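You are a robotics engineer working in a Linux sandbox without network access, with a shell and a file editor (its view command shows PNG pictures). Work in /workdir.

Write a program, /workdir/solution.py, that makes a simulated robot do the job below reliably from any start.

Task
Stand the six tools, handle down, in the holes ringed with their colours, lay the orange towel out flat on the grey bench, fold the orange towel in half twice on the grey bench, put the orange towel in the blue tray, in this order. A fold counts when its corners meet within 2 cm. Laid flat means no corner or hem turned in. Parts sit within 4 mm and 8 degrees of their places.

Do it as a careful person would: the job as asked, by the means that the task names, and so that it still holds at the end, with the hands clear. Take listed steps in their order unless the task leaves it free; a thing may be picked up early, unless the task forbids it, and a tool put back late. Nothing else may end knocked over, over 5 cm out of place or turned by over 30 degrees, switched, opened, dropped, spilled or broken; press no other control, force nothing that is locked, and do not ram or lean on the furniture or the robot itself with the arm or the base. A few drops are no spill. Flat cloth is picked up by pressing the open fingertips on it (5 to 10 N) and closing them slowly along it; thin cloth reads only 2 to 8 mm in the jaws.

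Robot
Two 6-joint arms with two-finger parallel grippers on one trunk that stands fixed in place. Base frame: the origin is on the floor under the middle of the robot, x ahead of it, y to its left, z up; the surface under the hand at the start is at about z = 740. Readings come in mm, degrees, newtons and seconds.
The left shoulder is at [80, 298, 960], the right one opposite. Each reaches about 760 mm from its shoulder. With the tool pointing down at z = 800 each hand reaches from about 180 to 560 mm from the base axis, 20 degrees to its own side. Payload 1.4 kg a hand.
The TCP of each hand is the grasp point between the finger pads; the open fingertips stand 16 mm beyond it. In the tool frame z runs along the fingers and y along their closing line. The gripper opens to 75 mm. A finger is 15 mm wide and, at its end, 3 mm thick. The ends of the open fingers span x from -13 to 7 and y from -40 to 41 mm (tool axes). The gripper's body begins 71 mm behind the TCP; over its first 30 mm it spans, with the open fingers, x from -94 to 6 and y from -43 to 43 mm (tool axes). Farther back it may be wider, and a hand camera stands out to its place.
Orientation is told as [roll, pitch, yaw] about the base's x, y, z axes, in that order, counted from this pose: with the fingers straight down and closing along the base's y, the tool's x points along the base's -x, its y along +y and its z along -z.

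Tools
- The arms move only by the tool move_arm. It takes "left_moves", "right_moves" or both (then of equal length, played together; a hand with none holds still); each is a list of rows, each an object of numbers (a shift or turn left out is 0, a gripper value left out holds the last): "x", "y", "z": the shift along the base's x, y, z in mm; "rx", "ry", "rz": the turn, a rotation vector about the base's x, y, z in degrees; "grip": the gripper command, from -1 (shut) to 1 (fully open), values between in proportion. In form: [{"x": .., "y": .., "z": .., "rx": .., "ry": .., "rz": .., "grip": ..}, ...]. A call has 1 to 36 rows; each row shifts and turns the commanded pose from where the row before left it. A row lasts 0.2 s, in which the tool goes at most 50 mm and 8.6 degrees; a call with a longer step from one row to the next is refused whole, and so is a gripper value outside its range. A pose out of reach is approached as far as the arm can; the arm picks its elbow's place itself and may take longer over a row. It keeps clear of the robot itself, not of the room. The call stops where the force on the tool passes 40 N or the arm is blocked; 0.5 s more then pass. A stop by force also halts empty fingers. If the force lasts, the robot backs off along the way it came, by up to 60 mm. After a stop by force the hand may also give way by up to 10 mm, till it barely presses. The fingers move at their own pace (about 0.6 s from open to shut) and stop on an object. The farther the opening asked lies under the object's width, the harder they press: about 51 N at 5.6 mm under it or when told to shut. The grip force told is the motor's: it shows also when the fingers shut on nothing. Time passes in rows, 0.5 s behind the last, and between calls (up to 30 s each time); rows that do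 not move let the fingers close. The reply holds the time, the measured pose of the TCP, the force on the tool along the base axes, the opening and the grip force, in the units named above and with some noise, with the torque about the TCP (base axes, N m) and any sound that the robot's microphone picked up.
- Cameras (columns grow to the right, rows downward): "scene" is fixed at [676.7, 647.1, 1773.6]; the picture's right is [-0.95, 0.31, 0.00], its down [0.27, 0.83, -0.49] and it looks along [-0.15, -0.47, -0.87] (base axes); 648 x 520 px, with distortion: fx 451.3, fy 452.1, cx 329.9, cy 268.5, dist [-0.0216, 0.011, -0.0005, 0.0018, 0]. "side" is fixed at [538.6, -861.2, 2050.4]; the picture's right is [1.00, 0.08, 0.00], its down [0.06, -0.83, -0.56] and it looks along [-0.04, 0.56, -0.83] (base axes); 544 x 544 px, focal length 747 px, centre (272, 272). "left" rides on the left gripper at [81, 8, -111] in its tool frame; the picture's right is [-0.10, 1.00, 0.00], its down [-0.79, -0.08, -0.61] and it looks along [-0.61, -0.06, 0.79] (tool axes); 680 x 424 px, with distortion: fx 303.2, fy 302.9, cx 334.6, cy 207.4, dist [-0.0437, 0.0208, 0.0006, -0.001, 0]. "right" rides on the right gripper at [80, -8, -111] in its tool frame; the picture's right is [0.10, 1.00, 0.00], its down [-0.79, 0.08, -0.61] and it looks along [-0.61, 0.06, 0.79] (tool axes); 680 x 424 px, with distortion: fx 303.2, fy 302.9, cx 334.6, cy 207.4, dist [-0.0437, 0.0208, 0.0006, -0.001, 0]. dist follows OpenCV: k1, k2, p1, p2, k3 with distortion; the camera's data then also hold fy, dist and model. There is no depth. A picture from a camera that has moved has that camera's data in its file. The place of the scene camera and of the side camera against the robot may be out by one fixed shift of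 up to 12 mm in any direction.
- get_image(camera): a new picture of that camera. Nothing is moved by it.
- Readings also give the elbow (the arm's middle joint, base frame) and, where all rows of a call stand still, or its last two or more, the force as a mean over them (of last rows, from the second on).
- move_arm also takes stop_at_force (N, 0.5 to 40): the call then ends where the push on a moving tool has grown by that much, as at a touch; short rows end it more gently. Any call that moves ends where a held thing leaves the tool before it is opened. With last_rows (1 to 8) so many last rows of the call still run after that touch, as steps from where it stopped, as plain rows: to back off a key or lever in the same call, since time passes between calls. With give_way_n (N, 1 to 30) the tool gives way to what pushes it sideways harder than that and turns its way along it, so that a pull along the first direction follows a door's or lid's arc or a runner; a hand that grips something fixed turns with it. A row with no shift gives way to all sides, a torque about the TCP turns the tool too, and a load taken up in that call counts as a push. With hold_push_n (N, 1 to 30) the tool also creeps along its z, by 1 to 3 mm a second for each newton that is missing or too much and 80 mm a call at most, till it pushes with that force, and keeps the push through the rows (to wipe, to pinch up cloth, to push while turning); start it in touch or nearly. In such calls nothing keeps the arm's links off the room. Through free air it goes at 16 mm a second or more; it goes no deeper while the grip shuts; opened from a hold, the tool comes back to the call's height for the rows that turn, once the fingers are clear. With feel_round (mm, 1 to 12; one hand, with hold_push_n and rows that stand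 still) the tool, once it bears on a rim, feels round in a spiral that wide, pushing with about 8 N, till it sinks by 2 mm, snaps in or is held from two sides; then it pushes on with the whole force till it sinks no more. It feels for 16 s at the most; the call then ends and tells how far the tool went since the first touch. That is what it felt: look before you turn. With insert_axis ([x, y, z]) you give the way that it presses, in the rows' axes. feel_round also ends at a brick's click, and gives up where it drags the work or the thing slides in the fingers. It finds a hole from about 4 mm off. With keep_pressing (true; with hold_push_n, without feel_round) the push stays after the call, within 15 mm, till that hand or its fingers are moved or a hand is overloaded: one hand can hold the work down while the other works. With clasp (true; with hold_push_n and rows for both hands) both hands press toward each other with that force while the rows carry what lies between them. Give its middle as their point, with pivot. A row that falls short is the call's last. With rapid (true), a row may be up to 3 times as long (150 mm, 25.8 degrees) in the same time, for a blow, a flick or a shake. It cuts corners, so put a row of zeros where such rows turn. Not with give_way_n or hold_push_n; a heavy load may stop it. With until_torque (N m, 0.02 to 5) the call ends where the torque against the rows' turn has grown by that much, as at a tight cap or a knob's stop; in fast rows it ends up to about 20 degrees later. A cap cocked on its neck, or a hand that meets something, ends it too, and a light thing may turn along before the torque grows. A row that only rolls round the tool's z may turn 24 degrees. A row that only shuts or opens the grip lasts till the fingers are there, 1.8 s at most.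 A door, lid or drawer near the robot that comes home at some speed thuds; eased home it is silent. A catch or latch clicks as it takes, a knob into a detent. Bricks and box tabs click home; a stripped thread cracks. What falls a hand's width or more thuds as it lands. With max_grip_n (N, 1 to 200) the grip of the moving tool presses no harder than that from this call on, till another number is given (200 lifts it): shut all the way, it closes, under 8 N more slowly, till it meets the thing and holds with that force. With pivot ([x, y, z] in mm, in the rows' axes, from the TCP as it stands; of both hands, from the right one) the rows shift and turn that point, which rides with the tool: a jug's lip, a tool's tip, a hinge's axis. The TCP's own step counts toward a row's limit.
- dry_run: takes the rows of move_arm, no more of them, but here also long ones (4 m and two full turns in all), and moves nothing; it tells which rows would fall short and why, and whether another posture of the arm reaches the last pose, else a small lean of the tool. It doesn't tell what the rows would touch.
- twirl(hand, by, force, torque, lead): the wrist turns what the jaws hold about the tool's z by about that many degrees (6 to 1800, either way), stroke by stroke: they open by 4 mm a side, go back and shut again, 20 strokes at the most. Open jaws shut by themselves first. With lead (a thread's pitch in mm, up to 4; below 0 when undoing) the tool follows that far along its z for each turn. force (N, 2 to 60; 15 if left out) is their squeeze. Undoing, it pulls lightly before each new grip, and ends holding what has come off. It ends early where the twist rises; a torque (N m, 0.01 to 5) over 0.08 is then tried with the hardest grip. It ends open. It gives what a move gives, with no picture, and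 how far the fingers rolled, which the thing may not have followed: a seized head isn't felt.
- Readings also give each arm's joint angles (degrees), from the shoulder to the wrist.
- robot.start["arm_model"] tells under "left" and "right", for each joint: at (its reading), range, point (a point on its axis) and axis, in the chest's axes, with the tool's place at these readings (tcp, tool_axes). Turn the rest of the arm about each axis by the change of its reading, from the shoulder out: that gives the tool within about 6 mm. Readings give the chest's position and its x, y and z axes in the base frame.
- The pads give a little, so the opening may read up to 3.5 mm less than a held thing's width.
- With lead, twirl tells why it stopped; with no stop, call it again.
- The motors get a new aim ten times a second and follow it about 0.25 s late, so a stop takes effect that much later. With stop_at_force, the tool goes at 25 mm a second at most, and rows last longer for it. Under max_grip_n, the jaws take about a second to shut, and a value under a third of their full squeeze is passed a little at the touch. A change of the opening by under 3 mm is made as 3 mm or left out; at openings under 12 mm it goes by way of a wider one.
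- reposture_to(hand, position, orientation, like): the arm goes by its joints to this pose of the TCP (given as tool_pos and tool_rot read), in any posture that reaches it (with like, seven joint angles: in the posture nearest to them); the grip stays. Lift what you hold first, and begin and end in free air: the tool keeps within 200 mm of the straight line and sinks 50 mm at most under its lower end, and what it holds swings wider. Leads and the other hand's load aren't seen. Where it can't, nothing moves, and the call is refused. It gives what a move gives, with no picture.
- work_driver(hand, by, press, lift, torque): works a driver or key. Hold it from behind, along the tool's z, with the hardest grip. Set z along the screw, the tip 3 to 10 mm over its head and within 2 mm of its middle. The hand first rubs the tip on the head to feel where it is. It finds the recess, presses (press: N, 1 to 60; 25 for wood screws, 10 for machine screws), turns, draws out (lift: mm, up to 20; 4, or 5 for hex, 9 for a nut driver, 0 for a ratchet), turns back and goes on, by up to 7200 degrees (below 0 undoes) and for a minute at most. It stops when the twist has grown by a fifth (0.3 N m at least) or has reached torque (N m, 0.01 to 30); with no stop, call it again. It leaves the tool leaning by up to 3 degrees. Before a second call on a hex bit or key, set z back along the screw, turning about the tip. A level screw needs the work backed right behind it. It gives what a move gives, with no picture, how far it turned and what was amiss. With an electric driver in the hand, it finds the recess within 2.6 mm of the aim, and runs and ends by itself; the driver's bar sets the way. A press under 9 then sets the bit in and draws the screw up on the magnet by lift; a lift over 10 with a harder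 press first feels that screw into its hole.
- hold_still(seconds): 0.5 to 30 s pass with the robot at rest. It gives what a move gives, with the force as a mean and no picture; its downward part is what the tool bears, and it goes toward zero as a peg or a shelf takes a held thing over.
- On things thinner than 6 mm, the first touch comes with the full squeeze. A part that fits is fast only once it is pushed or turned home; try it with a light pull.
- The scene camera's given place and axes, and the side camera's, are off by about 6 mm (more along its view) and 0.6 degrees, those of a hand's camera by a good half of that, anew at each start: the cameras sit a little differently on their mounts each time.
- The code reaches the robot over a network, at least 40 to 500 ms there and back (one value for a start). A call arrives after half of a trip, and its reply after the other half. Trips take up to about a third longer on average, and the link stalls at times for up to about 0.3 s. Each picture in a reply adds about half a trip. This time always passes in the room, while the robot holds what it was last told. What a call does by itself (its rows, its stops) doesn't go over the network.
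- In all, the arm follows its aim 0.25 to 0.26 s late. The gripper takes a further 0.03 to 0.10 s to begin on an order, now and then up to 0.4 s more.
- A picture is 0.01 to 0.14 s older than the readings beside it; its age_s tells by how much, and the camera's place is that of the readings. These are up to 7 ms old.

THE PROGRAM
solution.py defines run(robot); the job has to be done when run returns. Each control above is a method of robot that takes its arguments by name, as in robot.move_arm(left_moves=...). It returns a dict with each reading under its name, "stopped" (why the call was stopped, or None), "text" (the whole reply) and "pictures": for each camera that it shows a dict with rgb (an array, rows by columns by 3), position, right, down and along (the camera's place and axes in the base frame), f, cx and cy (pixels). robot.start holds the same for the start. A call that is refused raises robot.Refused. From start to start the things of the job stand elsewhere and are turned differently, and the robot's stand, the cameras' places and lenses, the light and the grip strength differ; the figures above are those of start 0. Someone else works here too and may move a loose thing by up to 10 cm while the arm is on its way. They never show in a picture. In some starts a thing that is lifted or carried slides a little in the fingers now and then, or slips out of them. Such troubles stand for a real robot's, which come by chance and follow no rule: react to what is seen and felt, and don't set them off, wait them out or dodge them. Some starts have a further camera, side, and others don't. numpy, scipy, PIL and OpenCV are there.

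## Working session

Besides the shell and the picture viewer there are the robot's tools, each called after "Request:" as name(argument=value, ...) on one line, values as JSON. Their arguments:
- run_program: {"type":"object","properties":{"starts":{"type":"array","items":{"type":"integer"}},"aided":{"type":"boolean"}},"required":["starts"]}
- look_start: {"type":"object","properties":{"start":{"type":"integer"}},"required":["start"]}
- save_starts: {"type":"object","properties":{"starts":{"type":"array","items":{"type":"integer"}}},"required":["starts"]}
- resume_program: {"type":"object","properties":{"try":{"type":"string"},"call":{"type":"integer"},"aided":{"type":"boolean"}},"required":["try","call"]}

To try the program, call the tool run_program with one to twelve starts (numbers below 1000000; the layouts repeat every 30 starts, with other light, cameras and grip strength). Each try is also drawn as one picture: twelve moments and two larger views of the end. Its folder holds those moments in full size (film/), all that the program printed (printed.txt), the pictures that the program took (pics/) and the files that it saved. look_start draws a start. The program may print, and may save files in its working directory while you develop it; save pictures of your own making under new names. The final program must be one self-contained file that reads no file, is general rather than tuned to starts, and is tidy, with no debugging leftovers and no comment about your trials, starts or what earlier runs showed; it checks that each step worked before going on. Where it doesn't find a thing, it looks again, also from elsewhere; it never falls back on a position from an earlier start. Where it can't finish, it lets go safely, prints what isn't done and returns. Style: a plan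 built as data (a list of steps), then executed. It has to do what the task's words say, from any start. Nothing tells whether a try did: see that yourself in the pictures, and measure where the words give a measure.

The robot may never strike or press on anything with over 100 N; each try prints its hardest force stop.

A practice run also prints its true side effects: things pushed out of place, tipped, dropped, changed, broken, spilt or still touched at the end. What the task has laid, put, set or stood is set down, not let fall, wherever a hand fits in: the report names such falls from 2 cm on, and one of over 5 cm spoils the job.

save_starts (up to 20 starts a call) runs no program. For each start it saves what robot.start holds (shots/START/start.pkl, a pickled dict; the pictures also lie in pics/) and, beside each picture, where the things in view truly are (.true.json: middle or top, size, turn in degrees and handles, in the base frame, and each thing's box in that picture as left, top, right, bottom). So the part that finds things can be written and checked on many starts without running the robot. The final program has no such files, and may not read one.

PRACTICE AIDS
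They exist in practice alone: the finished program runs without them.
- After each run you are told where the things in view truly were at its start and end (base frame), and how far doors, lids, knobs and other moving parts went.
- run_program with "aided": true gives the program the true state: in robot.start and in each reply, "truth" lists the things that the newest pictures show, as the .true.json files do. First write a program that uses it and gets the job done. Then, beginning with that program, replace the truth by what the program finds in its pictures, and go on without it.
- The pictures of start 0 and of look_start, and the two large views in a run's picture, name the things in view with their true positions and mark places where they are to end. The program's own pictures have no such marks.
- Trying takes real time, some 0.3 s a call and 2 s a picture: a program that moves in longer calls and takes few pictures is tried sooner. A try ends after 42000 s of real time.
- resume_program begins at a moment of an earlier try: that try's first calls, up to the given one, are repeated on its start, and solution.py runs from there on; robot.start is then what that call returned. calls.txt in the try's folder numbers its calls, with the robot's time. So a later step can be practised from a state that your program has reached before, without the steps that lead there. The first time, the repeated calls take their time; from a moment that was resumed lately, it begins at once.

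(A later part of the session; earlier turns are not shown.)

View /workdir/dev/m.png

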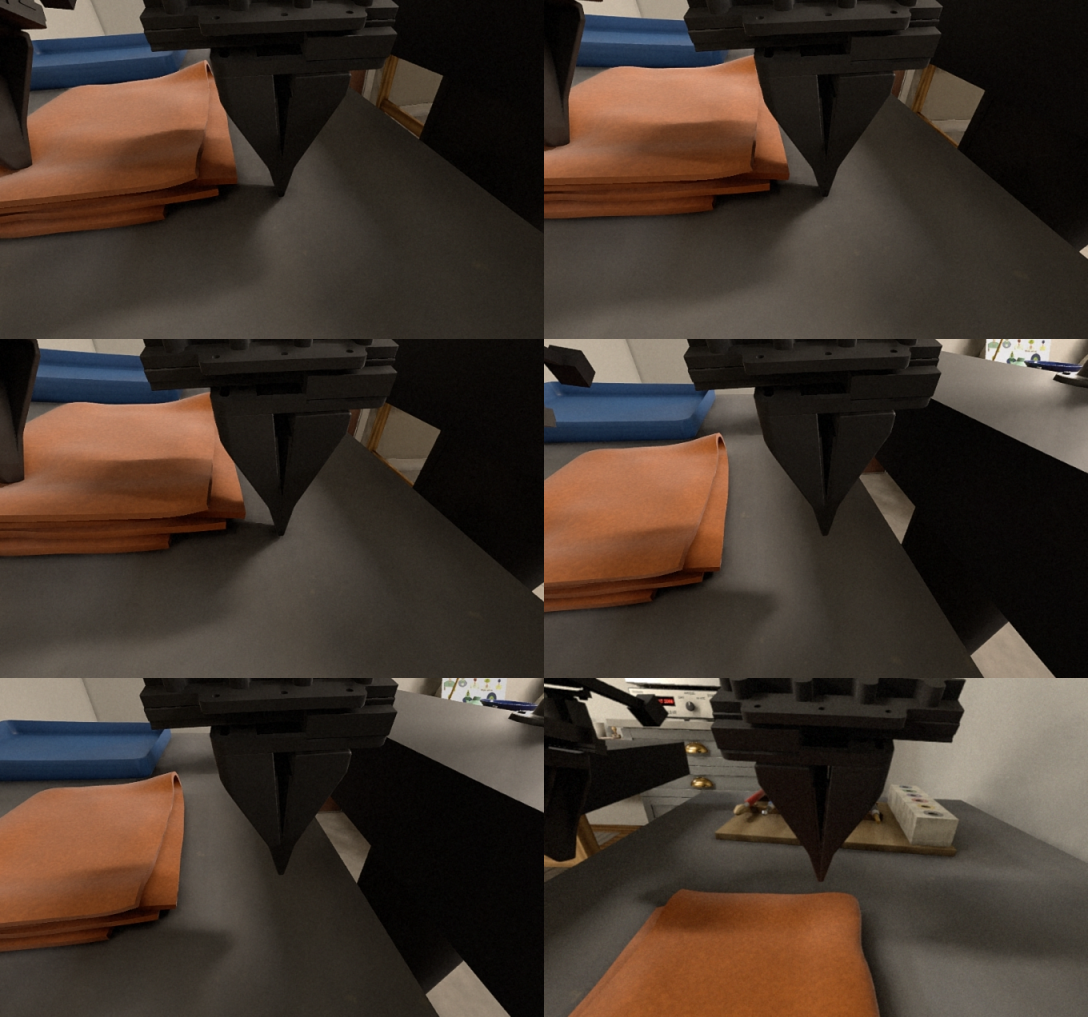

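```bash
cd /workdir; ls dev dev/src; wc -l dev/src/*.py dev/*.py; cat dev/src/10_geometry.py dev/src/20_views.py
```

```text
dev:
G.pkl
a1.py
a2.py
a3.py
a4.py
a5.py
a6.py
a7.py
a8.py
a9.py
b1.py
b2.py
b3.py
b4.py
b5.py
b6.py
b7.py
b8.py
build.sh
c1.py
c2.py
c3.py
c4.py
c5.py
crop.py
d1.py
d2.py
devlib.py
ed.py
env.py
fits.pkl
h.py
kin0.py
last.sh
lay.py
m.png
m1.png
m2.png
mont.py
show.py
src
t1.py
t2.py
t3.py
t4.py
t5.py
vis0.py
z.py

dev/src:
10_geometry.py
20_views.py
30_board.py
40_arms.py
50_survey.py
60_tools.py
65_reach.py
70_cloth.py
   148 dev/src/10_geometry.py
   112 dev/src/20_views.py
   206 dev/src/30_board.py
   248 dev/src/40_arms.py
   277 dev/src/50_survey.py
   361 dev/src/60_tools.py
    94 dev/src/65_reach.py
    38 dev/src/70_cloth.py
    21 dev/a1.py
    31 dev/a2.py
    48 dev/a3.py
    32 dev/a4.py
    19 dev/a5.py
    12 dev/a6.py
    29 dev/a7.py
    18 dev/a8.py
    22 dev/a9.py
    21 dev/b1.py
    14 dev/b2.py
    14 dev/b3.py
    12 dev/b4.py
     8 dev/b5.py
     9 dev/b6.py
    16 dev/b7.py
    24 dev/b8.py
     9 dev/c1.py
    14 dev/c2.py
    11 dev/c3.py
    13 dev/c4.py
    16 dev/c5.py
    10 dev/crop.py
    15 dev/d1.py
    12 dev/d2.py
    74 dev/devlib.py
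     7 dev/ed.py
    41 dev/env.py
    56 dev/h.py
    42 dev/kin0.py
     6 dev/lay.py
    17 dev/mont.py
    12 dev/show.py
    38 dev/t1.py
    18 dev/t2.py
    33 dev/t3.py
    26 dev/t4.py
    21 dev/t5.py
   115 dev/vis0.py
    10 dev/z.py
  2450 total
from functools import lru_cache

import cv2
import numpy as np
from scipy.ndimage import gaussian_filter1d
from scipy.optimize import least_squares, linear_sum_assignment
from scipy.spatial.distance import cdist
from scipy.spatial.transform import Rotation

# Lengths are in mm and angles in degrees.

BENCH = 740.0
UP = np.array([0.0, 0.0, 1.0])


class Failure(Exception):
    """A step could not be done."""


# ---------------------------------------------------------------- geometry

def unit(v):
    v = np.asarray(v, float)
    return v / (np.linalg.norm(v, axis=-1, keepdims=True) + 1e-12)


def length(v):
    return np.linalg.norm(v, axis=-1)


def turn(vector):
    return cv2.Rodrigues(np.radians(np.asarray(vector, float)))[0]


def turn_of(R):
    return Rotation.from_matrix(R).as_rotvec(degrees=True)


def rx(a):
    return turn([a, 0, 0])


def ry(a):
    return turn([0, a, 0])


def rz(a):
    return turn([0, 0, a])


def heading(v):
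    return np.degrees(np.arctan2(v[1], v[0]))


def along(a):
    return np.array([np.cos(np.radians(a)), np.sin(np.radians(a)), 0.0])


def wrap(a, period=360.0):
    return (a + period / 2) % period - period / 2


def at_height(p, z):
    return np.array([p[0], p[1], z], float)


def hand_axes(yaw, lean=0.0, roll=0.0):
    """Tool axes with the fingers down, leaning toward the heading yaw and rolled to its left."""
    return rz(yaw) @ rx(roll) @ ry(180 - lean)


def nudged(pose, x):
    """A pose shifted by x[:3] and turned about its own origin by x[3:6]."""
    return pose[0] + x[:3], turn(x[3:6]) @ pose[1]


def chain(a, b):
    """The pose b, given in the frame a, as seen from outside that frame."""
    return a[0] + a[1] @ b[0], a[1] @ b[1]


def undo(pose):
    return -pose[1].T @ pose[0], pose[1].T


def raised(pose, height):
    return pose[0] + height * UP, pose[1]


def swing_onto(a, b):
    """The least turn that takes the direction a to b."""
    return turn(unit(np.cross(a, b)) * np.degrees(np.arctan2(length(np.cross(a, b)), np.dot(a, b))))


# ---------------------------------------------------------------- arm kinematics
# Joints, counted alike on both sides: swing, shoulder, elbow, wrist pitch, wrist yaw, wrist roll.

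SIDES = {'left': 1, 'right': -1}
UPPER_ARM, FOREARM, WRIST_LINK, SHOULDER_OUT, ELBOW_BEND = 264.0, 252.2, 74.0, 20.0, 13.76
WRIST_TO_TCP = np.array([43.97, 0.0, 166.3])


def arm_base(side):
    return np.array([60.0, 300.0 * side, 960.0])


def arm_chain(side, q):
    """Shoulder, elbow, wrist pitch joint, wrist centre, and the tool's axes."""
    pitch = q[1] + q[2] + q[3]
    a = np.radians([90, q[1], q[1] + q[2] - ELBOW_BEND, pitch])
    links = np.array([SHOULDER_OUT, UPPER_ARM, FOREARM, WRIST_LINK])
    points = arm_base(side) + np.outer(np.cumsum(links * np.sin(a)), along(q[0])) + np.outer(np.cumsum(links * np.cos(a)), UP)
    return points, rz(q[0]) @ ry(pitch) @ rx(q[4]) @ rz(q[5])


def forward(side, q):
    points, R = arm_chain(side, q)
    return points[3] + R @ WRIST_TO_TCP, R


def inverse(side, p, R):
    w = p - R @ WRIST_TO_TCP - arm_base(side)
    swing = heading(w)
    M = rz(-swing) @ R
    pitch = np.degrees(np.arctan2(M[0, 2], M[2, 2])) % 360
    yaw = np.degrees(np.arcsin(np.clip(-M[1, 2], -1, 1)))
    roll = np.degrees(np.arctan2(M[1, 0], M[1, 1]))
    out = np.hypot(w[0], w[1]) - SHOULDER_OUT - WRIST_LINK * np.sin(np.radians(pitch))
    up = w[2] - WRIST_LINK * np.cos(np.radians(pitch))
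    bend = np.arccos(np.clip((out ** 2 + up ** 2 - UPPER_ARM ** 2 - FOREARM ** 2) / (2 * UPPER_ARM * FOREARM), -1, 1))
    shoulder = np.degrees(np.arctan2(out, up) - np.arctan2(FOREARM * np.sin(bend), UPPER_ARM + FOREARM * np.cos(bend)))
    elbow = np.degrees(bend) + ELBOW_BEND
    return np.array([swing, shoulder, elbow, pitch - shoulder - elbow, yaw, roll])


def slack(q):
    """Degrees left to the nearest joint limit, or to a nearly stretched elbow."""
    return min(q[1] + 60, 112 - q[1], q[2] - 24, 170 - q[2], 88 - abs(q[3]), 88 - abs(q[4]), 118 - abs(q[5]))


def jacobian(side, q):
    """Shift (mm) and turn (degrees) of the tool for one degree at each joint."""
    points, R = arm_chain(side, q)
    tcp = points[3] + R @ WRIST_TO_TCP
    across = along(q[0] + 90)
    axes = np.array([UP, across, across, across, R @ rz(-q[5])[:, 0], R[:, 2]])
    pivots = np.array([arm_base(side), *points, points[3]])
    return np.vstack([np.radians(np.cross(axes, tcp - pivots)).T, axes.T])


# ---------------------------------------------------------------- pictures

def camera_pose(picture):
    u, _, v = np.linalg.svd(np.column_stack([picture['right'], picture['down'], picture['along']]))
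    return np.array(picture['position'], float), u @ v


def sample(image, uv):
    """Image values at pixel places; whole numbers are the pixels' corners."""
    uv = np.clip(uv, -1e4, 1e4).astype(np.float32) - 0.5
    return cv2.remap(image, uv[..., 0], uv[..., 1], cv2.INTER_LINEAR)


class View:
    """A picture, with the best known pose of its camera."""

    def __init__(self, name, picture, pose):
        self.name, self.rgb, self.pose = name, picture['rgb'], pose
        self.focal = np.array([picture['f'], picture.get('fy', picture['f'])])
        self.centre = np.array([picture['cx'], picture['cy']])
        self.dist = np.array(picture.get('dist', np.zeros(5)), float)
        self.lab = cv2.cvtColor(self.rgb.astype(np.float32) / 255, cv2.COLOR_RGB2Lab)
        self.free = np.ones(self.rgb.shape[:2], np.float32)

    def project(self, points, pose=None):
        C, R = pose or self.pose
        local = (np.asarray(points, float) - C) @ R
        depth = np.maximum(local[..., 2], 1e-3)
        x, y = local[..., 0] / depth, local[..., 1] / depth
        k1, k2, p1, p2, k3 = self.dist
        r2 = np.minimum(x * x + y * y, 4)
        s = 1 + r2 * (k1 + r2 * (k2 + r2 * k3))
        bent = np.stack([x * s + 2 * p1 * x * y + p2 * (r2 + 2 * x * x), y * s + p1 * (r2 + 2 * y * y) + 2 * p2 * x * y], -1)
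        return bent * self.focal + self.centre

    def rays(self, uv):
        uv = np.asarray(uv, float)
        xy = cv2.undistortPoints(((uv - self.centre) / self.focal).reshape(-1, 1, 2), np.eye(3), self.dist).reshape(uv.shape)
        return unit(np.concatenate([xy, np.ones_like(xy[..., :1])], -1)) @ self.pose[1].T

    def on_level(self, uv, z):
        d = self.rays(uv)
        return self.pose[0] + d * (z - self.pose[0][2]) / np.minimum(d[..., 2:], -1e-3)

    def hide(self, parts):
        """Marks what lies behind these convex parts as not to be read."""
        for part in parts:
            if ((part - self.pose[0]) @ self.pose[1][:, 2]).min() > 5:
                cv2.fillConvexPoly(self.free, cv2.convexHull(np.round(np.clip(self.project(part), -4000, 4000)).astype(np.int32)), 0)

    def sees(self, points, pose=None):
        return sample(self.free, self.project(points, pose)[None])[0] > 0.99

    def edges(self, points, tangents, reach, pose=None, signs=None):
        """Seeks the picture's edge across each model edge; signs give the expected Lab step along the normal."""
        uv = self.project(points, pose)
        tangent = unit(self.project(points + 0.5 * tangents, pose) - uv)
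        normal = tangent[:, ::-1] * [1, -1]
        s = np.arange(-reach - 2, reach + 2.01, 0.5)
        lines = uv[:, None] + s[:, None] * normal[:, None]
        profile = sum(sample(self.lab, lines + k * tangent[:, None]) for k in (-1, 0, 1)) / 3
        slope = 2 * gaussian_filter1d(profile, 1.4, axis=1, order=1)
        strength = length(slope * [0.6, 1, 1]) if signs is None else np.einsum('nsc,nc->ns', slope, signs)
        usable = sample(self.free, lines) > 0.99
        usable[:, 3:-3] &= usable[:, :-6] & usable[:, 6:]
        peaks = (strength[:, 1:-1] >= strength[:, :-2]) & (strength[:, 1:-1] >= strength[:, 2:]) & usable[:, 1:-1]
        merit = np.where(peaks, strength[:, 1:-1] * np.exp(-0.5 * (s[1:-1] / reach) ** 2), 0)[:, 3:-3]
        i, k = np.arange(len(uv)), merit.argmax(1) + 4
        a, b, c = strength[i, k - 1], strength[i, k], strength[i, k + 1]
        shift = s[k] + 0.25 * (a - c) / np.minimum(a - 2 * b + c, -1e-6)
        found = (merit.max(1) > 0) & (b > 1.5) & usable[:, len(s) // 2]
        return uv + shift[:, None] * normal, normal, found


class Plan:
    """A level grid of square cells on which pictures are laid out as seen from above."""

    def __init__(self, low, high, cell):
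        self.low, self.cell = np.array(low[:2], float), cell
        self.shape = tuple(np.ceil((np.array(high[:2]) - self.low) / cell).astype(int) + 1)
        self.xy = self.low + cell * np.stack(np.indices(self.shape), -1)

    def lay(self, view, image, z):
        return sample(image, view.project(np.dstack([self.xy, np.full(self.shape, z)])))

    def index(self, points):
        return (np.asarray(points, float)[..., :2] - self.low) / self.cell

    def read(self, grid, points):
        ij = self.index(points)
        return sample(grid.astype(np.float32), ij[..., ::-1].reshape(-1, ij.shape[-2] if ij.ndim > 1 else 1, 2) + 0.5).reshape(ij.shape[:-1])

    def fill(self, polygon):
        grid = np.zeros(self.shape, np.uint8)
        cv2.fillPoly(grid, [np.round(self.index(polygon)[:, ::-1] * 16).astype(np.int32)], 1, shift=4)
        return grid > 0


# Hue, its tolerance, and the least saturation of each colour.
HUES = {'red': (2, 10, 0.45), 'yellow': (47, 8, 0.62), 'green': (135, 40, 0.3), 'blue': (212, 22, 0.35),
        'purple': (275, 32, 0.28), 'orange': (20, 11, 0.5)}


def colour_mask(view, colour):
    hsv = cv2.cvtColor(cv2.GaussianBlur(view.rgb, (0, 0), 0.7).astype(np.float32) / 255, cv2.COLOR_RGB2HSV)
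    if colour == 'black':
        level = np.percentile(hsv[..., 2], 70)
        return (hsv[..., 2] < 0.42 * level) * (hsv[..., 1] * hsv[..., 2] < 0.09) * view.free
    hue, tolerance, saturation = HUES[colour]
    return ((abs(wrap(hsv[..., 0] - hue)) < tolerance) & (hsv[..., 1] > saturation) & (hsv[..., 2] > 0.1)) * view.free
```

```bash
cd /workdir; cat dev/src/40_arms.py dev/src/65_reach.py dev/src/70_cloth.py
```

```text
# ---------------------------------------------------------------- arms

FULL_OPENING = 75.0
FINGERTIPS = np.array([[5.8, -39.0, 13.5], [5.8, 39.0, 13.5]])
# How far the command must lead each joint before it moves, upward and downward in angle.
FRICTION = np.array([[0.3, 1.5, 0.85, 1.3, 1.1, 0.85], [-0.3, -1.45, -1.35, -1.3, -1.1, -0.85]])
GEAR_PLAY = np.array([0.25, 0.0, 0.0, 0.0, 0.1, 0.1])
STIFFNESS = np.array([80.0, 80.0, 80.0, 10.0, 10.0, 10.0])  # N m for one radian
WRIST_LEAD = np.array([0.0, 0.0, 0.0, 0.6, 0.6, 0.6])  # rows by which the slow wrist is led
# Spread of an arm's errors: six joint offsets, the camera's shift and turn, the wrist's sag.
ARM_ERROR_SPREAD = np.array([1.0, 1.0, 1.2, 2.0, 2.0, 2.0, 3.5, 3.5, 3.5, 0.35, 0.35, 0.35, 0.4])

# Cuts through a finger: tool z, the x of its slanting edge, its thickness.
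FINGER_CUTS = ((16, -7, 3), (-10, -29, 9), (-32, -49, 15), (-42, -65, 19), (-55, -95, 24), (-70, -97, 27))


def box_corners(low, high):
    return np.array([[x, y, z] for x in (low[0], high[0]) for y in (low[1], high[1]) for z in (low[2], high[2])], float)


def gripper_parts(opening):
    """Convex parts of the hand, each by its corners in the tool's frame."""
    parts = [box_corners((-94, -43, -101), (6, 43, -71)), box_corners((-80, -35, -200), (-8, 35, -101)), box_corners((72, -20, -134), (96, 20, -109))]
    for side in (-1, 1):
        cuts = [[(x, side * (opening / 2 + y), z) for x in (7, edge) for y in (0, thickness)] for z, edge, thickness in FINGER_CUTS]
        parts += [np.array(a + b, float) for a, b in zip(cuts, cuts[1:])]
    return parts


@lru_cache(maxsize=None)
def gripper_points(opening, count=5):
    """Points all over the hand, in the tool's frame."""
    pairs = [(a, b) for part in gripper_parts(opening) for k, a in enumerate(part) for b in part[k + 1:]]
    return np.unique(np.round([a + s * (b - a) for a, b in pairs for s in np.linspace(0, 1, count)]), axis=0)


def body_of(side, pose, opening):
    """Centres and radii of balls that cover the hand and its arm."""
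    q = inverse(side, *pose)
    (shoulder, elbow, pitch, wrist), _ = arm_chain(side, q)
    crook = elbow + rz(q[0]) @ ry(q[1] + q[2]) @ [-60, 0, 0]
    motor = wrist + rz(q[0]) @ ry(q[1:4].sum()) @ [-66, 0, 0]
    links = [(shoulder + elbow) / 2, elbow, *np.linspace(crook, pitch, 5), wrist, motor]
    hand = pose[0] + gripper_points(5 * round(opening / 5), 3) @ pose[1].T
    return np.vstack([links, hand]), np.append([35, 45, 40, 36, 36, 38, 50, 42, 46], np.zeros(len(hand)))


class Arm:
    """One arm: what it reads, what it was told, and its calibration."""

    def __init__(self, name, start):
        self.name, self.side = name, SIDES[name]
        self.errors = np.zeros(len(ARM_ERROR_SPREAD))
        self.q, self.way = None, np.zeros(6)
        self.read(start)
        self.aim = self.q.copy()
        p, R = forward(self.side, self.q)
        C, axes = camera_pose(start['pictures'][name])
        self.given_mount = R.T @ (C - p), R.T @ axes

    def read(self, reply):
        R = Rotation.from_euler('xyz', reply[self.name + '_tool_rot'], degrees=True).as_matrix() @ hand_axes(0)
        self.note(inverse(self.side, np.array(reply[self.name + '_tool_pos']), R))
        self.width = reply[self.name + '_gripper_width']
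        self.force = np.array(reply.get(self.name + '_mean force', reply[self.name + '_ft_force']))

    def read_picture(self, picture):
        C, axes = camera_pose(picture)
        R = axes @ self.given_mount[1].T
        self.note(inverse(self.side, C - R @ self.given_mount[0], R))

    def note(self, q):
        if self.q is not None:
            self.way = np.clip(self.way + (q - self.q) / np.maximum(GEAR_PLAY, 0.2), -1, 1)
        self.q = q

    def true_joints(self, q, way=0.0, errors=None):
        errors = self.errors if errors is None else errors
        reach = UPPER_ARM * np.sin(np.radians(q[1])) + FOREARM * np.sin(np.radians(q[1] + q[2] - ELBOW_BEND))
        sag = np.array([0, 0.0013 * (reach - 300), 0, (0.9 + errors[12]) * np.sin(np.radians(q[1:4].sum())), 0, 0])
        return q + errors[:6] + sag - GEAR_PLAY * way

    def joints_for(self, pose):
        q = inverse(self.side, *pose)
        return 2 * q - self.true_joints(q)

    def slack(self, pose):
        q = self.joints_for(pose)
        return slack(q) if q[2] > ELBOW_BEND + 3 else q[2] - 24 - length(forward(self.side, self.true_joints(q))[0] - pose[0]) / 3

    @property
    def pose(self):
        return forward(self.side, self.true_joints(self.q, self.way))

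    def mount(self, errors=None):
        return nudged(self.given_mount, (self.errors if errors is None else errors)[6:12])

    def camera(self, pose=None, errors=None):
        (p, R), (C, axes) = pose or self.pose, self.mount(errors)
        return p + R @ C, R @ axes

    def tool_for(self, camera):
        C, axes = self.mount()
        R = camera[1] @ axes.T
        return camera[0] - R @ C, R

    def hide_gripper(self, view):
        """Marks the fingers and the gripper's body as not to be read in this hand's picture."""
        half = self.width / 2
        parts = [[(x, y, z) for x, z in ((9, -69), (-90, -69), (9, -90)) for y in (-60, 60)]]
        for s in (-1, 1):
            parts.append([(x, s * (half + y), z) for x, z, thick in ((8, 17, 4), (-5, 17, 4), (8, -8, 7), (-22, -8, 7)) for y in (-0.5, thick)])
            parts.append([(x, s * (half + y), z) for x, z, thick in ((8, -8, 7), (-22, -8, 7), (9, -50, 19), (9, -70, 21), (-72, -70, 21))
                          for y in (-0.5, thick)])
        for part in parts:
            hull = cv2.convexHull(np.round(view.project(part, self.mount())).astype(np.int32))
            cv2.fillConvexPoly(view.free, hull, 0)
        view.free = cv2.erode(view.free, np.ones((3, 3)))

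    def lean_for(self, q, force):
        """How far the command must lie beyond the joints for the tool to push with this force."""
        return np.degrees(np.degrees(jacobian(self.side, q)[:3].T @ force / 1000) / STIFFNESS)

    def aims(self, track):
        """Commands, one for each row, that take the joints along a track in spite of their friction."""
        where, lead, out = self.q.copy(), np.clip(self.aim - self.q, FRICTION[1], FRICTION[0]), []
        for k, q in enumerate(track):
            step = q - where
            moves = abs(step) > 0.12
            lead = np.where(moves, np.where(step > 0, FRICTION[0], FRICTION[1]), lead)
            where = np.where(moves, q, where)
            out.append(where + lead + WRIST_LEAD * (track[min(k + 1, len(track) - 1)] - q))
        return out


def pose_between(a, b, share):
    return a[0] + share * (b[0] - a[0]), turn(share * turn_of(b[1] @ a[1].T)) @ a[1]


class Rig:
    """Both arms and all cameras."""

    def __init__(self, robot):
        self.robot = robot
        self.arms = {name: Arm(name, robot.start) for name in SIDES}
        self.left, self.right = self.arms['left'], self.arms['right']
        self.fixed = {name: camera_pose(p) for name, p in robot.start['pictures'].items() if name not in SIDES}
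        self.stopped = None

    def other(self, arm):
        return self.right if arm is self.left else self.left

    def look(self, name):
        picture = self.robot.get_image(camera=name)['pictures'][name]
        if name in self.fixed:
            return View(name, picture, self.fixed[name])
        arm = self.arms[name]
        arm.read_picture(picture)
        view = View(name, picture, arm.camera())
        view.joints = arm.q, arm.way
        arm.hide_gripper(view)
        return view

    def play(self, aims, grips=None, rest=0, **options):
        """Sends joint commands, a list for each arm, as rows; grips lists an opening (mm) or None for each of them."""
        grips = grips or {}
        rows = {arm: [] for arm in aims}
        last = {arm: forward(arm.side, arm.aim) for arm in aims}
        for k in range(len(next(iter(aims.values())))):
            poses = {arm: forward(arm.side, aims[arm][k]) for arm in aims}
            steps = {arm: np.append(poses[arm][0] - last[arm][0], turn_of(poses[arm][1] @ last[arm][1].T)) for arm in aims}
            parts = 1 + int(max(max(length(s[:3]) / 49, length(s[3:]) / 8.5) for s in steps.values()))
            for arm in aims:
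                row = dict(zip(('x', 'y', 'z', 'rx', 'ry', 'rz'), (steps[arm] / parts).tolist()))
                if arm in grips and grips[arm][k] is not None:
                    row['grip'] = float(np.clip(2 * grips[arm][k] / FULL_OPENING - 1, -1, 1))
                rows[arm] += [row] * parts
            last = poses
        count = len(next(iter(rows.values()))) + rest
        for first in range(0, count, 36):
            reply = self.robot.move_arm(**{arm.name + '_moves': (rows[arm] + [{}] * rest)[first:first + 36] for arm in aims}, **options)
            self.take(reply)
            if self.stopped:
                break
        for arm in aims:
            arm.aim = arm.q.copy() if self.stopped else aims[arm][-1]
        return not self.stopped

    def take(self, reply):
        self.stopped = reply['stopped']
        for arm in self.arms.values():
            arm.read(reply)

    def tracks(self, paths, speed, straight=True):
        """Joint tracks, row by row, through the waypoints of each arm; all arms pass their waypoints together."""
        last = {arm: arm.pose for arm in paths}
        tracks = {arm: [] for arm in paths}
        for k in range(len(next(iter(paths.values())))):
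            ends = {arm: (arm.joints_for(last[arm]), arm.joints_for(paths[arm][k])) for arm in paths}
            need = max(max(length(paths[arm][k][0] - last[arm][0]) / (0.2 * speed), length(turn_of(paths[arm][k][1] @ last[arm][1].T)) / 6.5,
                           abs(ends[arm][1] - ends[arm][0]).max() / 7) for arm in paths)
            shares = np.linspace(0, 1, int(np.ceil(need + 1e-6)) + 1)[1:]
            for arm in paths:
                a, b = ends[arm]
                tracks[arm] += [arm.joints_for(pose_between(last[arm], paths[arm][k], s)) if straight else a + s * (b - a) for s in shares]
                last[arm] = paths[arm][k]
        return tracks

    def move(self, paths, speed=160.0, straight=True, openings=None, rest=1, push=None):
        """Moves the arms through their waypoints, setting the openings at the outset and pushing as told all along."""
        aims = {}
        for arm, track in self.tracks(paths, speed, straight).items():
            track = [np.clip(q, [-170, -80, 20, -86, -86, -116], [170, 115, 172, 86, 86, 116]) for q in track]
            aims[arm] = [a + (0 if push is None else arm.lean_for(q, push)) for a, q in zip(arm.aims(track), track)]
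        grips = {arm: [opening] * len(aims[arm]) for arm, opening in (openings or {}).items()}
        return self.play(aims, grips, rest)

    def grip(self, arms, openings, rest=0, **options):
        """Takes the fingers through a list of openings, one for each row, with the arms at rest."""
        return self.play({arm: [arm.aim] * len(openings) for arm in arms}, {arm: openings for arm in arms}, rest, **options)

    def settle(self, goals, tolerance=1.5, point=np.zeros(3), weights=(1, 1, 1), tries=5, swing=True):
        """Works the joints free of their friction until a point of each tool is at its goal; tells the largest miss."""
        for attempt in range(tries + 1):
            aims, worst = {}, 0.0
            for arm, goal in goals.items():
                p, R = arm.pose
                miss = np.append((goal[0] + goal[1] @ point - p - R @ point) * weights, turn_of(goal[1] @ R.T))
                worst = max(worst, length(miss[:3]))
                if length(miss[:3]) < tolerance and length(miss[3:]) < 1.5 + tolerance / 2:
                    continue
                J = jacobian(arm.side, arm.q)
                J[:3] = (J[:3] + np.radians(np.cross(J[3:].T, R @ point)).T) * np.array(weights)[:, None]
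                free, scale = np.array([swing] + [True] * 5), np.array([1, 1, 1, 0.6, 0.6, 0.6])
                for _ in range(2):
                    A = J * scale[:, None] * free
                    step = np.linalg.solve(A.T @ A + np.diag([0.6, 0.6, 0.6, 0.05, 0.05, 0.02]), A.T @ (miss * scale))
                    free = abs(step) > [0.12, 0.15, 0.15, 0.05, 0.05, 0.3]
                lead = arm.aim - arm.q
                needed = np.where(step > 0, FRICTION[0], FRICTION[1]) * 0.9
                needed = np.where(lead / needed > 0.75, lead, needed)
                aims[arm] = [arm.q + np.where(free, step + needed, 0.6 * lead)]
            if not aims or attempt == tries:
                break
            self.play(aims, rest=2)
        return worst


# ---------------------------------------------------------------- choosing poses and ways that are clear

ROOM_WANTED, SLACK_WANTED = 9.0, 7.0


def tips_at(point, R):
    """The pose in which the ends of the fingers are at this point, with their lowest corner at its height."""
    return point - 16 * R[:, 2] + 7 * abs(R[2, 0]) * UP, R


def tips_of(pose):
    return pose[0] - tips_at(np.zeros(3), pose[1])[0]


def yaw_of(R):
    """The heading that the hand has once it is set upright."""
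    return wrap(heading((swing_onto(R[:, 2], -UP) @ R)[:, 1]) - 90)


def cheapest(scene, arm, options, opening, other, lifts=(0,), but=None):
    """The cost and pose of the best of the options (cost, pose); want of reach or room, at each of the lifts, adds to the cost."""
    best = (np.inf, None)
    for cost, pose in sorted(options, key=lambda option: option[0]):
        if cost >= best[0]:
            break
        cost += 10 * max(SLACK_WANTED - min(arm.slack(raised(pose, lift)) for lift in lifts), 0) ** 1.5
        if cost < best[0]:
            cost += 6 * max(ROOM_WANTED - min(scene.room(arm, raised(pose, lift), opening, other, but) for lift in lifts), 0) ** 1.5
            best = min(best, (cost, pose), key=lambda b: b[0])
    return best


def free_pose(scene, arm, point, R, opening, other=None, last=None):
    """The pose with the fingertips at the point that is turned least from R, and from the last one, yet in reach and clear."""
    out, options = heading(point - arm_base(arm.side)), []
    for lean in range(-16, 90, 8):
        for roll in (0, -15, 15, -30, 30):
            tilt = turn(roll * along(out)) @ turn(-lean * along(out + 90))
            for swerve in range(-90, 91, 15):
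                axes = tilt @ rz(swerve) @ R
                change = 0 if last is None else np.degrees(np.arccos(np.clip((np.trace(axes @ last.T) - 1) / 2, -1, 1)))
                options.append((abs(swerve) + 0.5 * abs(lean) + 0.8 * abs(roll) + 0.3 * change, tips_at(point, axes)))
    cost, pose = cheapest(scene, arm, options, opening, other)
    if cost > 400:
        raise Failure('the %s hand has no room or reach there' % arm.name)
    return pose


def travel(scene, goals, openings=None, rest=3):
    """Takes hands to their goals by a way that is high and wide enough to be clear."""
    rig = scene.rig
    widths = {arm: max(arm.width, (openings or {}).get(arm, 0)) for arm in goals}
    best = (-np.inf, None)
    for height, apart in ((70, 0), (70, 50), (130, 0), (130, 60), (200, 0), (200, 100), (270, 0), (270, 140)):
        paths = {}
        for arm, goal in goals.items():
            other = rig.other(arm)
            paths[arm] = []
            for pose, beside in ((arm.pose, other.pose), (goal, goals.get(other, other.pose))):
                tips = tips_of(pose)
                away = apart * along(heading(tips - tips_of(beside))) * (length(tips - tips_of(beside)) < 350)
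                paths[arm].append(free_pose(scene, arm, at_height(tips + away, max(tips[2], BENCH + height)), pose[1], widths[arm]))
            paths[arm].append(goal)
        poses = {arm: [forward(arm.side, arm.true_joints(q)) for q in track] for arm, track in rig.tracks(paths, 160, straight=False).items()}
        rooms = [min(scene.room(arm, poses[arm][k], widths[arm], poses[rig.other(arm)][k] if len(goals) > 1 else rig.other(arm).pose) for arm in goals)
                 for k in range(len(next(iter(poses.values()))))]
        spare = min(rooms) - min(rooms[0], rooms[-1], 2 * ROOM_WANTED)
        best = max(best, (spare, paths), key=lambda b: b[0])
        if spare > -3:
            break
    LOG('   travel', height, apart, best[0], min(rooms))
    rig.move(best[1], straight=False, openings=openings, rest=rest)


def carry(scene, ways, speed=130.0, rest=1):
    """Takes the fingertips straight through points, each with the axes that the hand should have there."""
    rig = scene.rig
    last = {arm: arm.pose for arm in rig.arms.values()}
    ways = {arm: [(tips_of(arm.pose), arm.pose[1])] + way for arm, way in ways.items()}
    paths = {arm: [] for arm in ways}
    for k in range(1, len(next(iter(ways.values())))):
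        steps = 1 + int(max(max(length(way[k][0] - way[k - 1][0]) / 110, length(turn_of(way[k][1] @ way[k - 1][1].T)) / 40) for way in ways.values()))
        for share in np.arange(1, steps + 1) / steps:
            before = dict(last)
            for checked in (False, True) if len(ways) > 1 else (True,):
                for arm, way in ways.items():
                    other = last[rig.other(arm)] if checked else None
                    last[arm] = free_pose(scene, arm, *pose_between(way[k - 1], way[k], share), arm.width, other, before[arm][1])
            for arm in ways:
                paths[arm].append(last[arm])
    LOG('   carry', {arm.name[0]: ' '.join('%d/%d/%d/%d' % (yaw_of(p[1]), np.degrees(np.arccos(-p[1][2, 2])), arm.slack(p), scene.room(arm, p, arm.width, paths[rig.other(arm)][k] if len(paths) > 1 else None)) for k, p in enumerate(path)) for arm, path in paths.items()})
    return rig.move(paths, speed, rest=rest)


# ---------------------------------------------------------------- handling cloth

PINCH_OPENING, PINCH_FORCE = 66.0, 4.0


def pinch_pose(scene, arm, point, closing, other, later=None):
    """The cost and pose for a pinch at a point, closing as nearly along this heading as reach and room allow.

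    later is a turn that the hand is to make afterwards, and where."""
    options = []
    for yaw in closing + np.arange(-180, 180, 10):
        cost = abs(wrap(yaw + 90 - closing, 180))
        if later:
            swing = heading(point - arm_base(arm.side))
            cost += 0.6 * max(abs(swing + wrap(yaw - swing) + later[0] - heading(later[1] - arm_base(arm.side))) - 100, 0)
        options += [(cost + 0.4 * abs(lean), tips_at(point, hand_axes(yaw, lean))) for lean in (0, 8, 16, 22, 28, 33, 38, -8, -16)]
    return cheapest(scene, arm, options, PINCH_OPENING, other, (0, 60))


def pinch(rig, grips, opening=PINCH_OPENING):
    """Presses the open fingertips on the cloth and closes them slowly along it.

    grips gives each arm's pose in touch with the bench, and how far the hand is to shift while it closes."""
    poses = {arm: pose for arm, (pose, _) in grips.items()}
    rig.move({arm: [raised(pose, 22)] for arm, pose in poses.items()}, openings=dict.fromkeys(grips, opening), rest=2)
    rig.settle({arm: raised(pose, 22) for arm, pose in poses.items()}, 2.5, weights=(1, 1, 0.3), tries=2)
    rig.move({arm: [raised(pose, 3)] for arm, pose in poses.items()}, speed=45, rest=1)
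    for _ in range(3):
        widths = np.append(np.linspace(min(max(arm.width for arm in grips), opening), 13, 9), 0)
        aims = {}
        for arm, ((p, R), shift) in grips.items():
            track = [arm.joints_for((p + UP + shift * (1 - w / opening), R)) for w in np.append(widths[0], widths)]
            aims[arm] = [a + arm.lean_for(q, -(PINCH_FORCE + 0.3 * (k % 2)) * UP) for k, (a, q) in enumerate(zip(arm.aims(track), track))]
        if rig.play(aims, dict.fromkeys(grips, [None, None, *widths[1:]]), rest=3):
            break
    LOG('  shut', *[x for arm, (pose, shift) in grips.items() for x in (arm.pose[0] - pose[0] - shift, arm.force, arm.width)])
```

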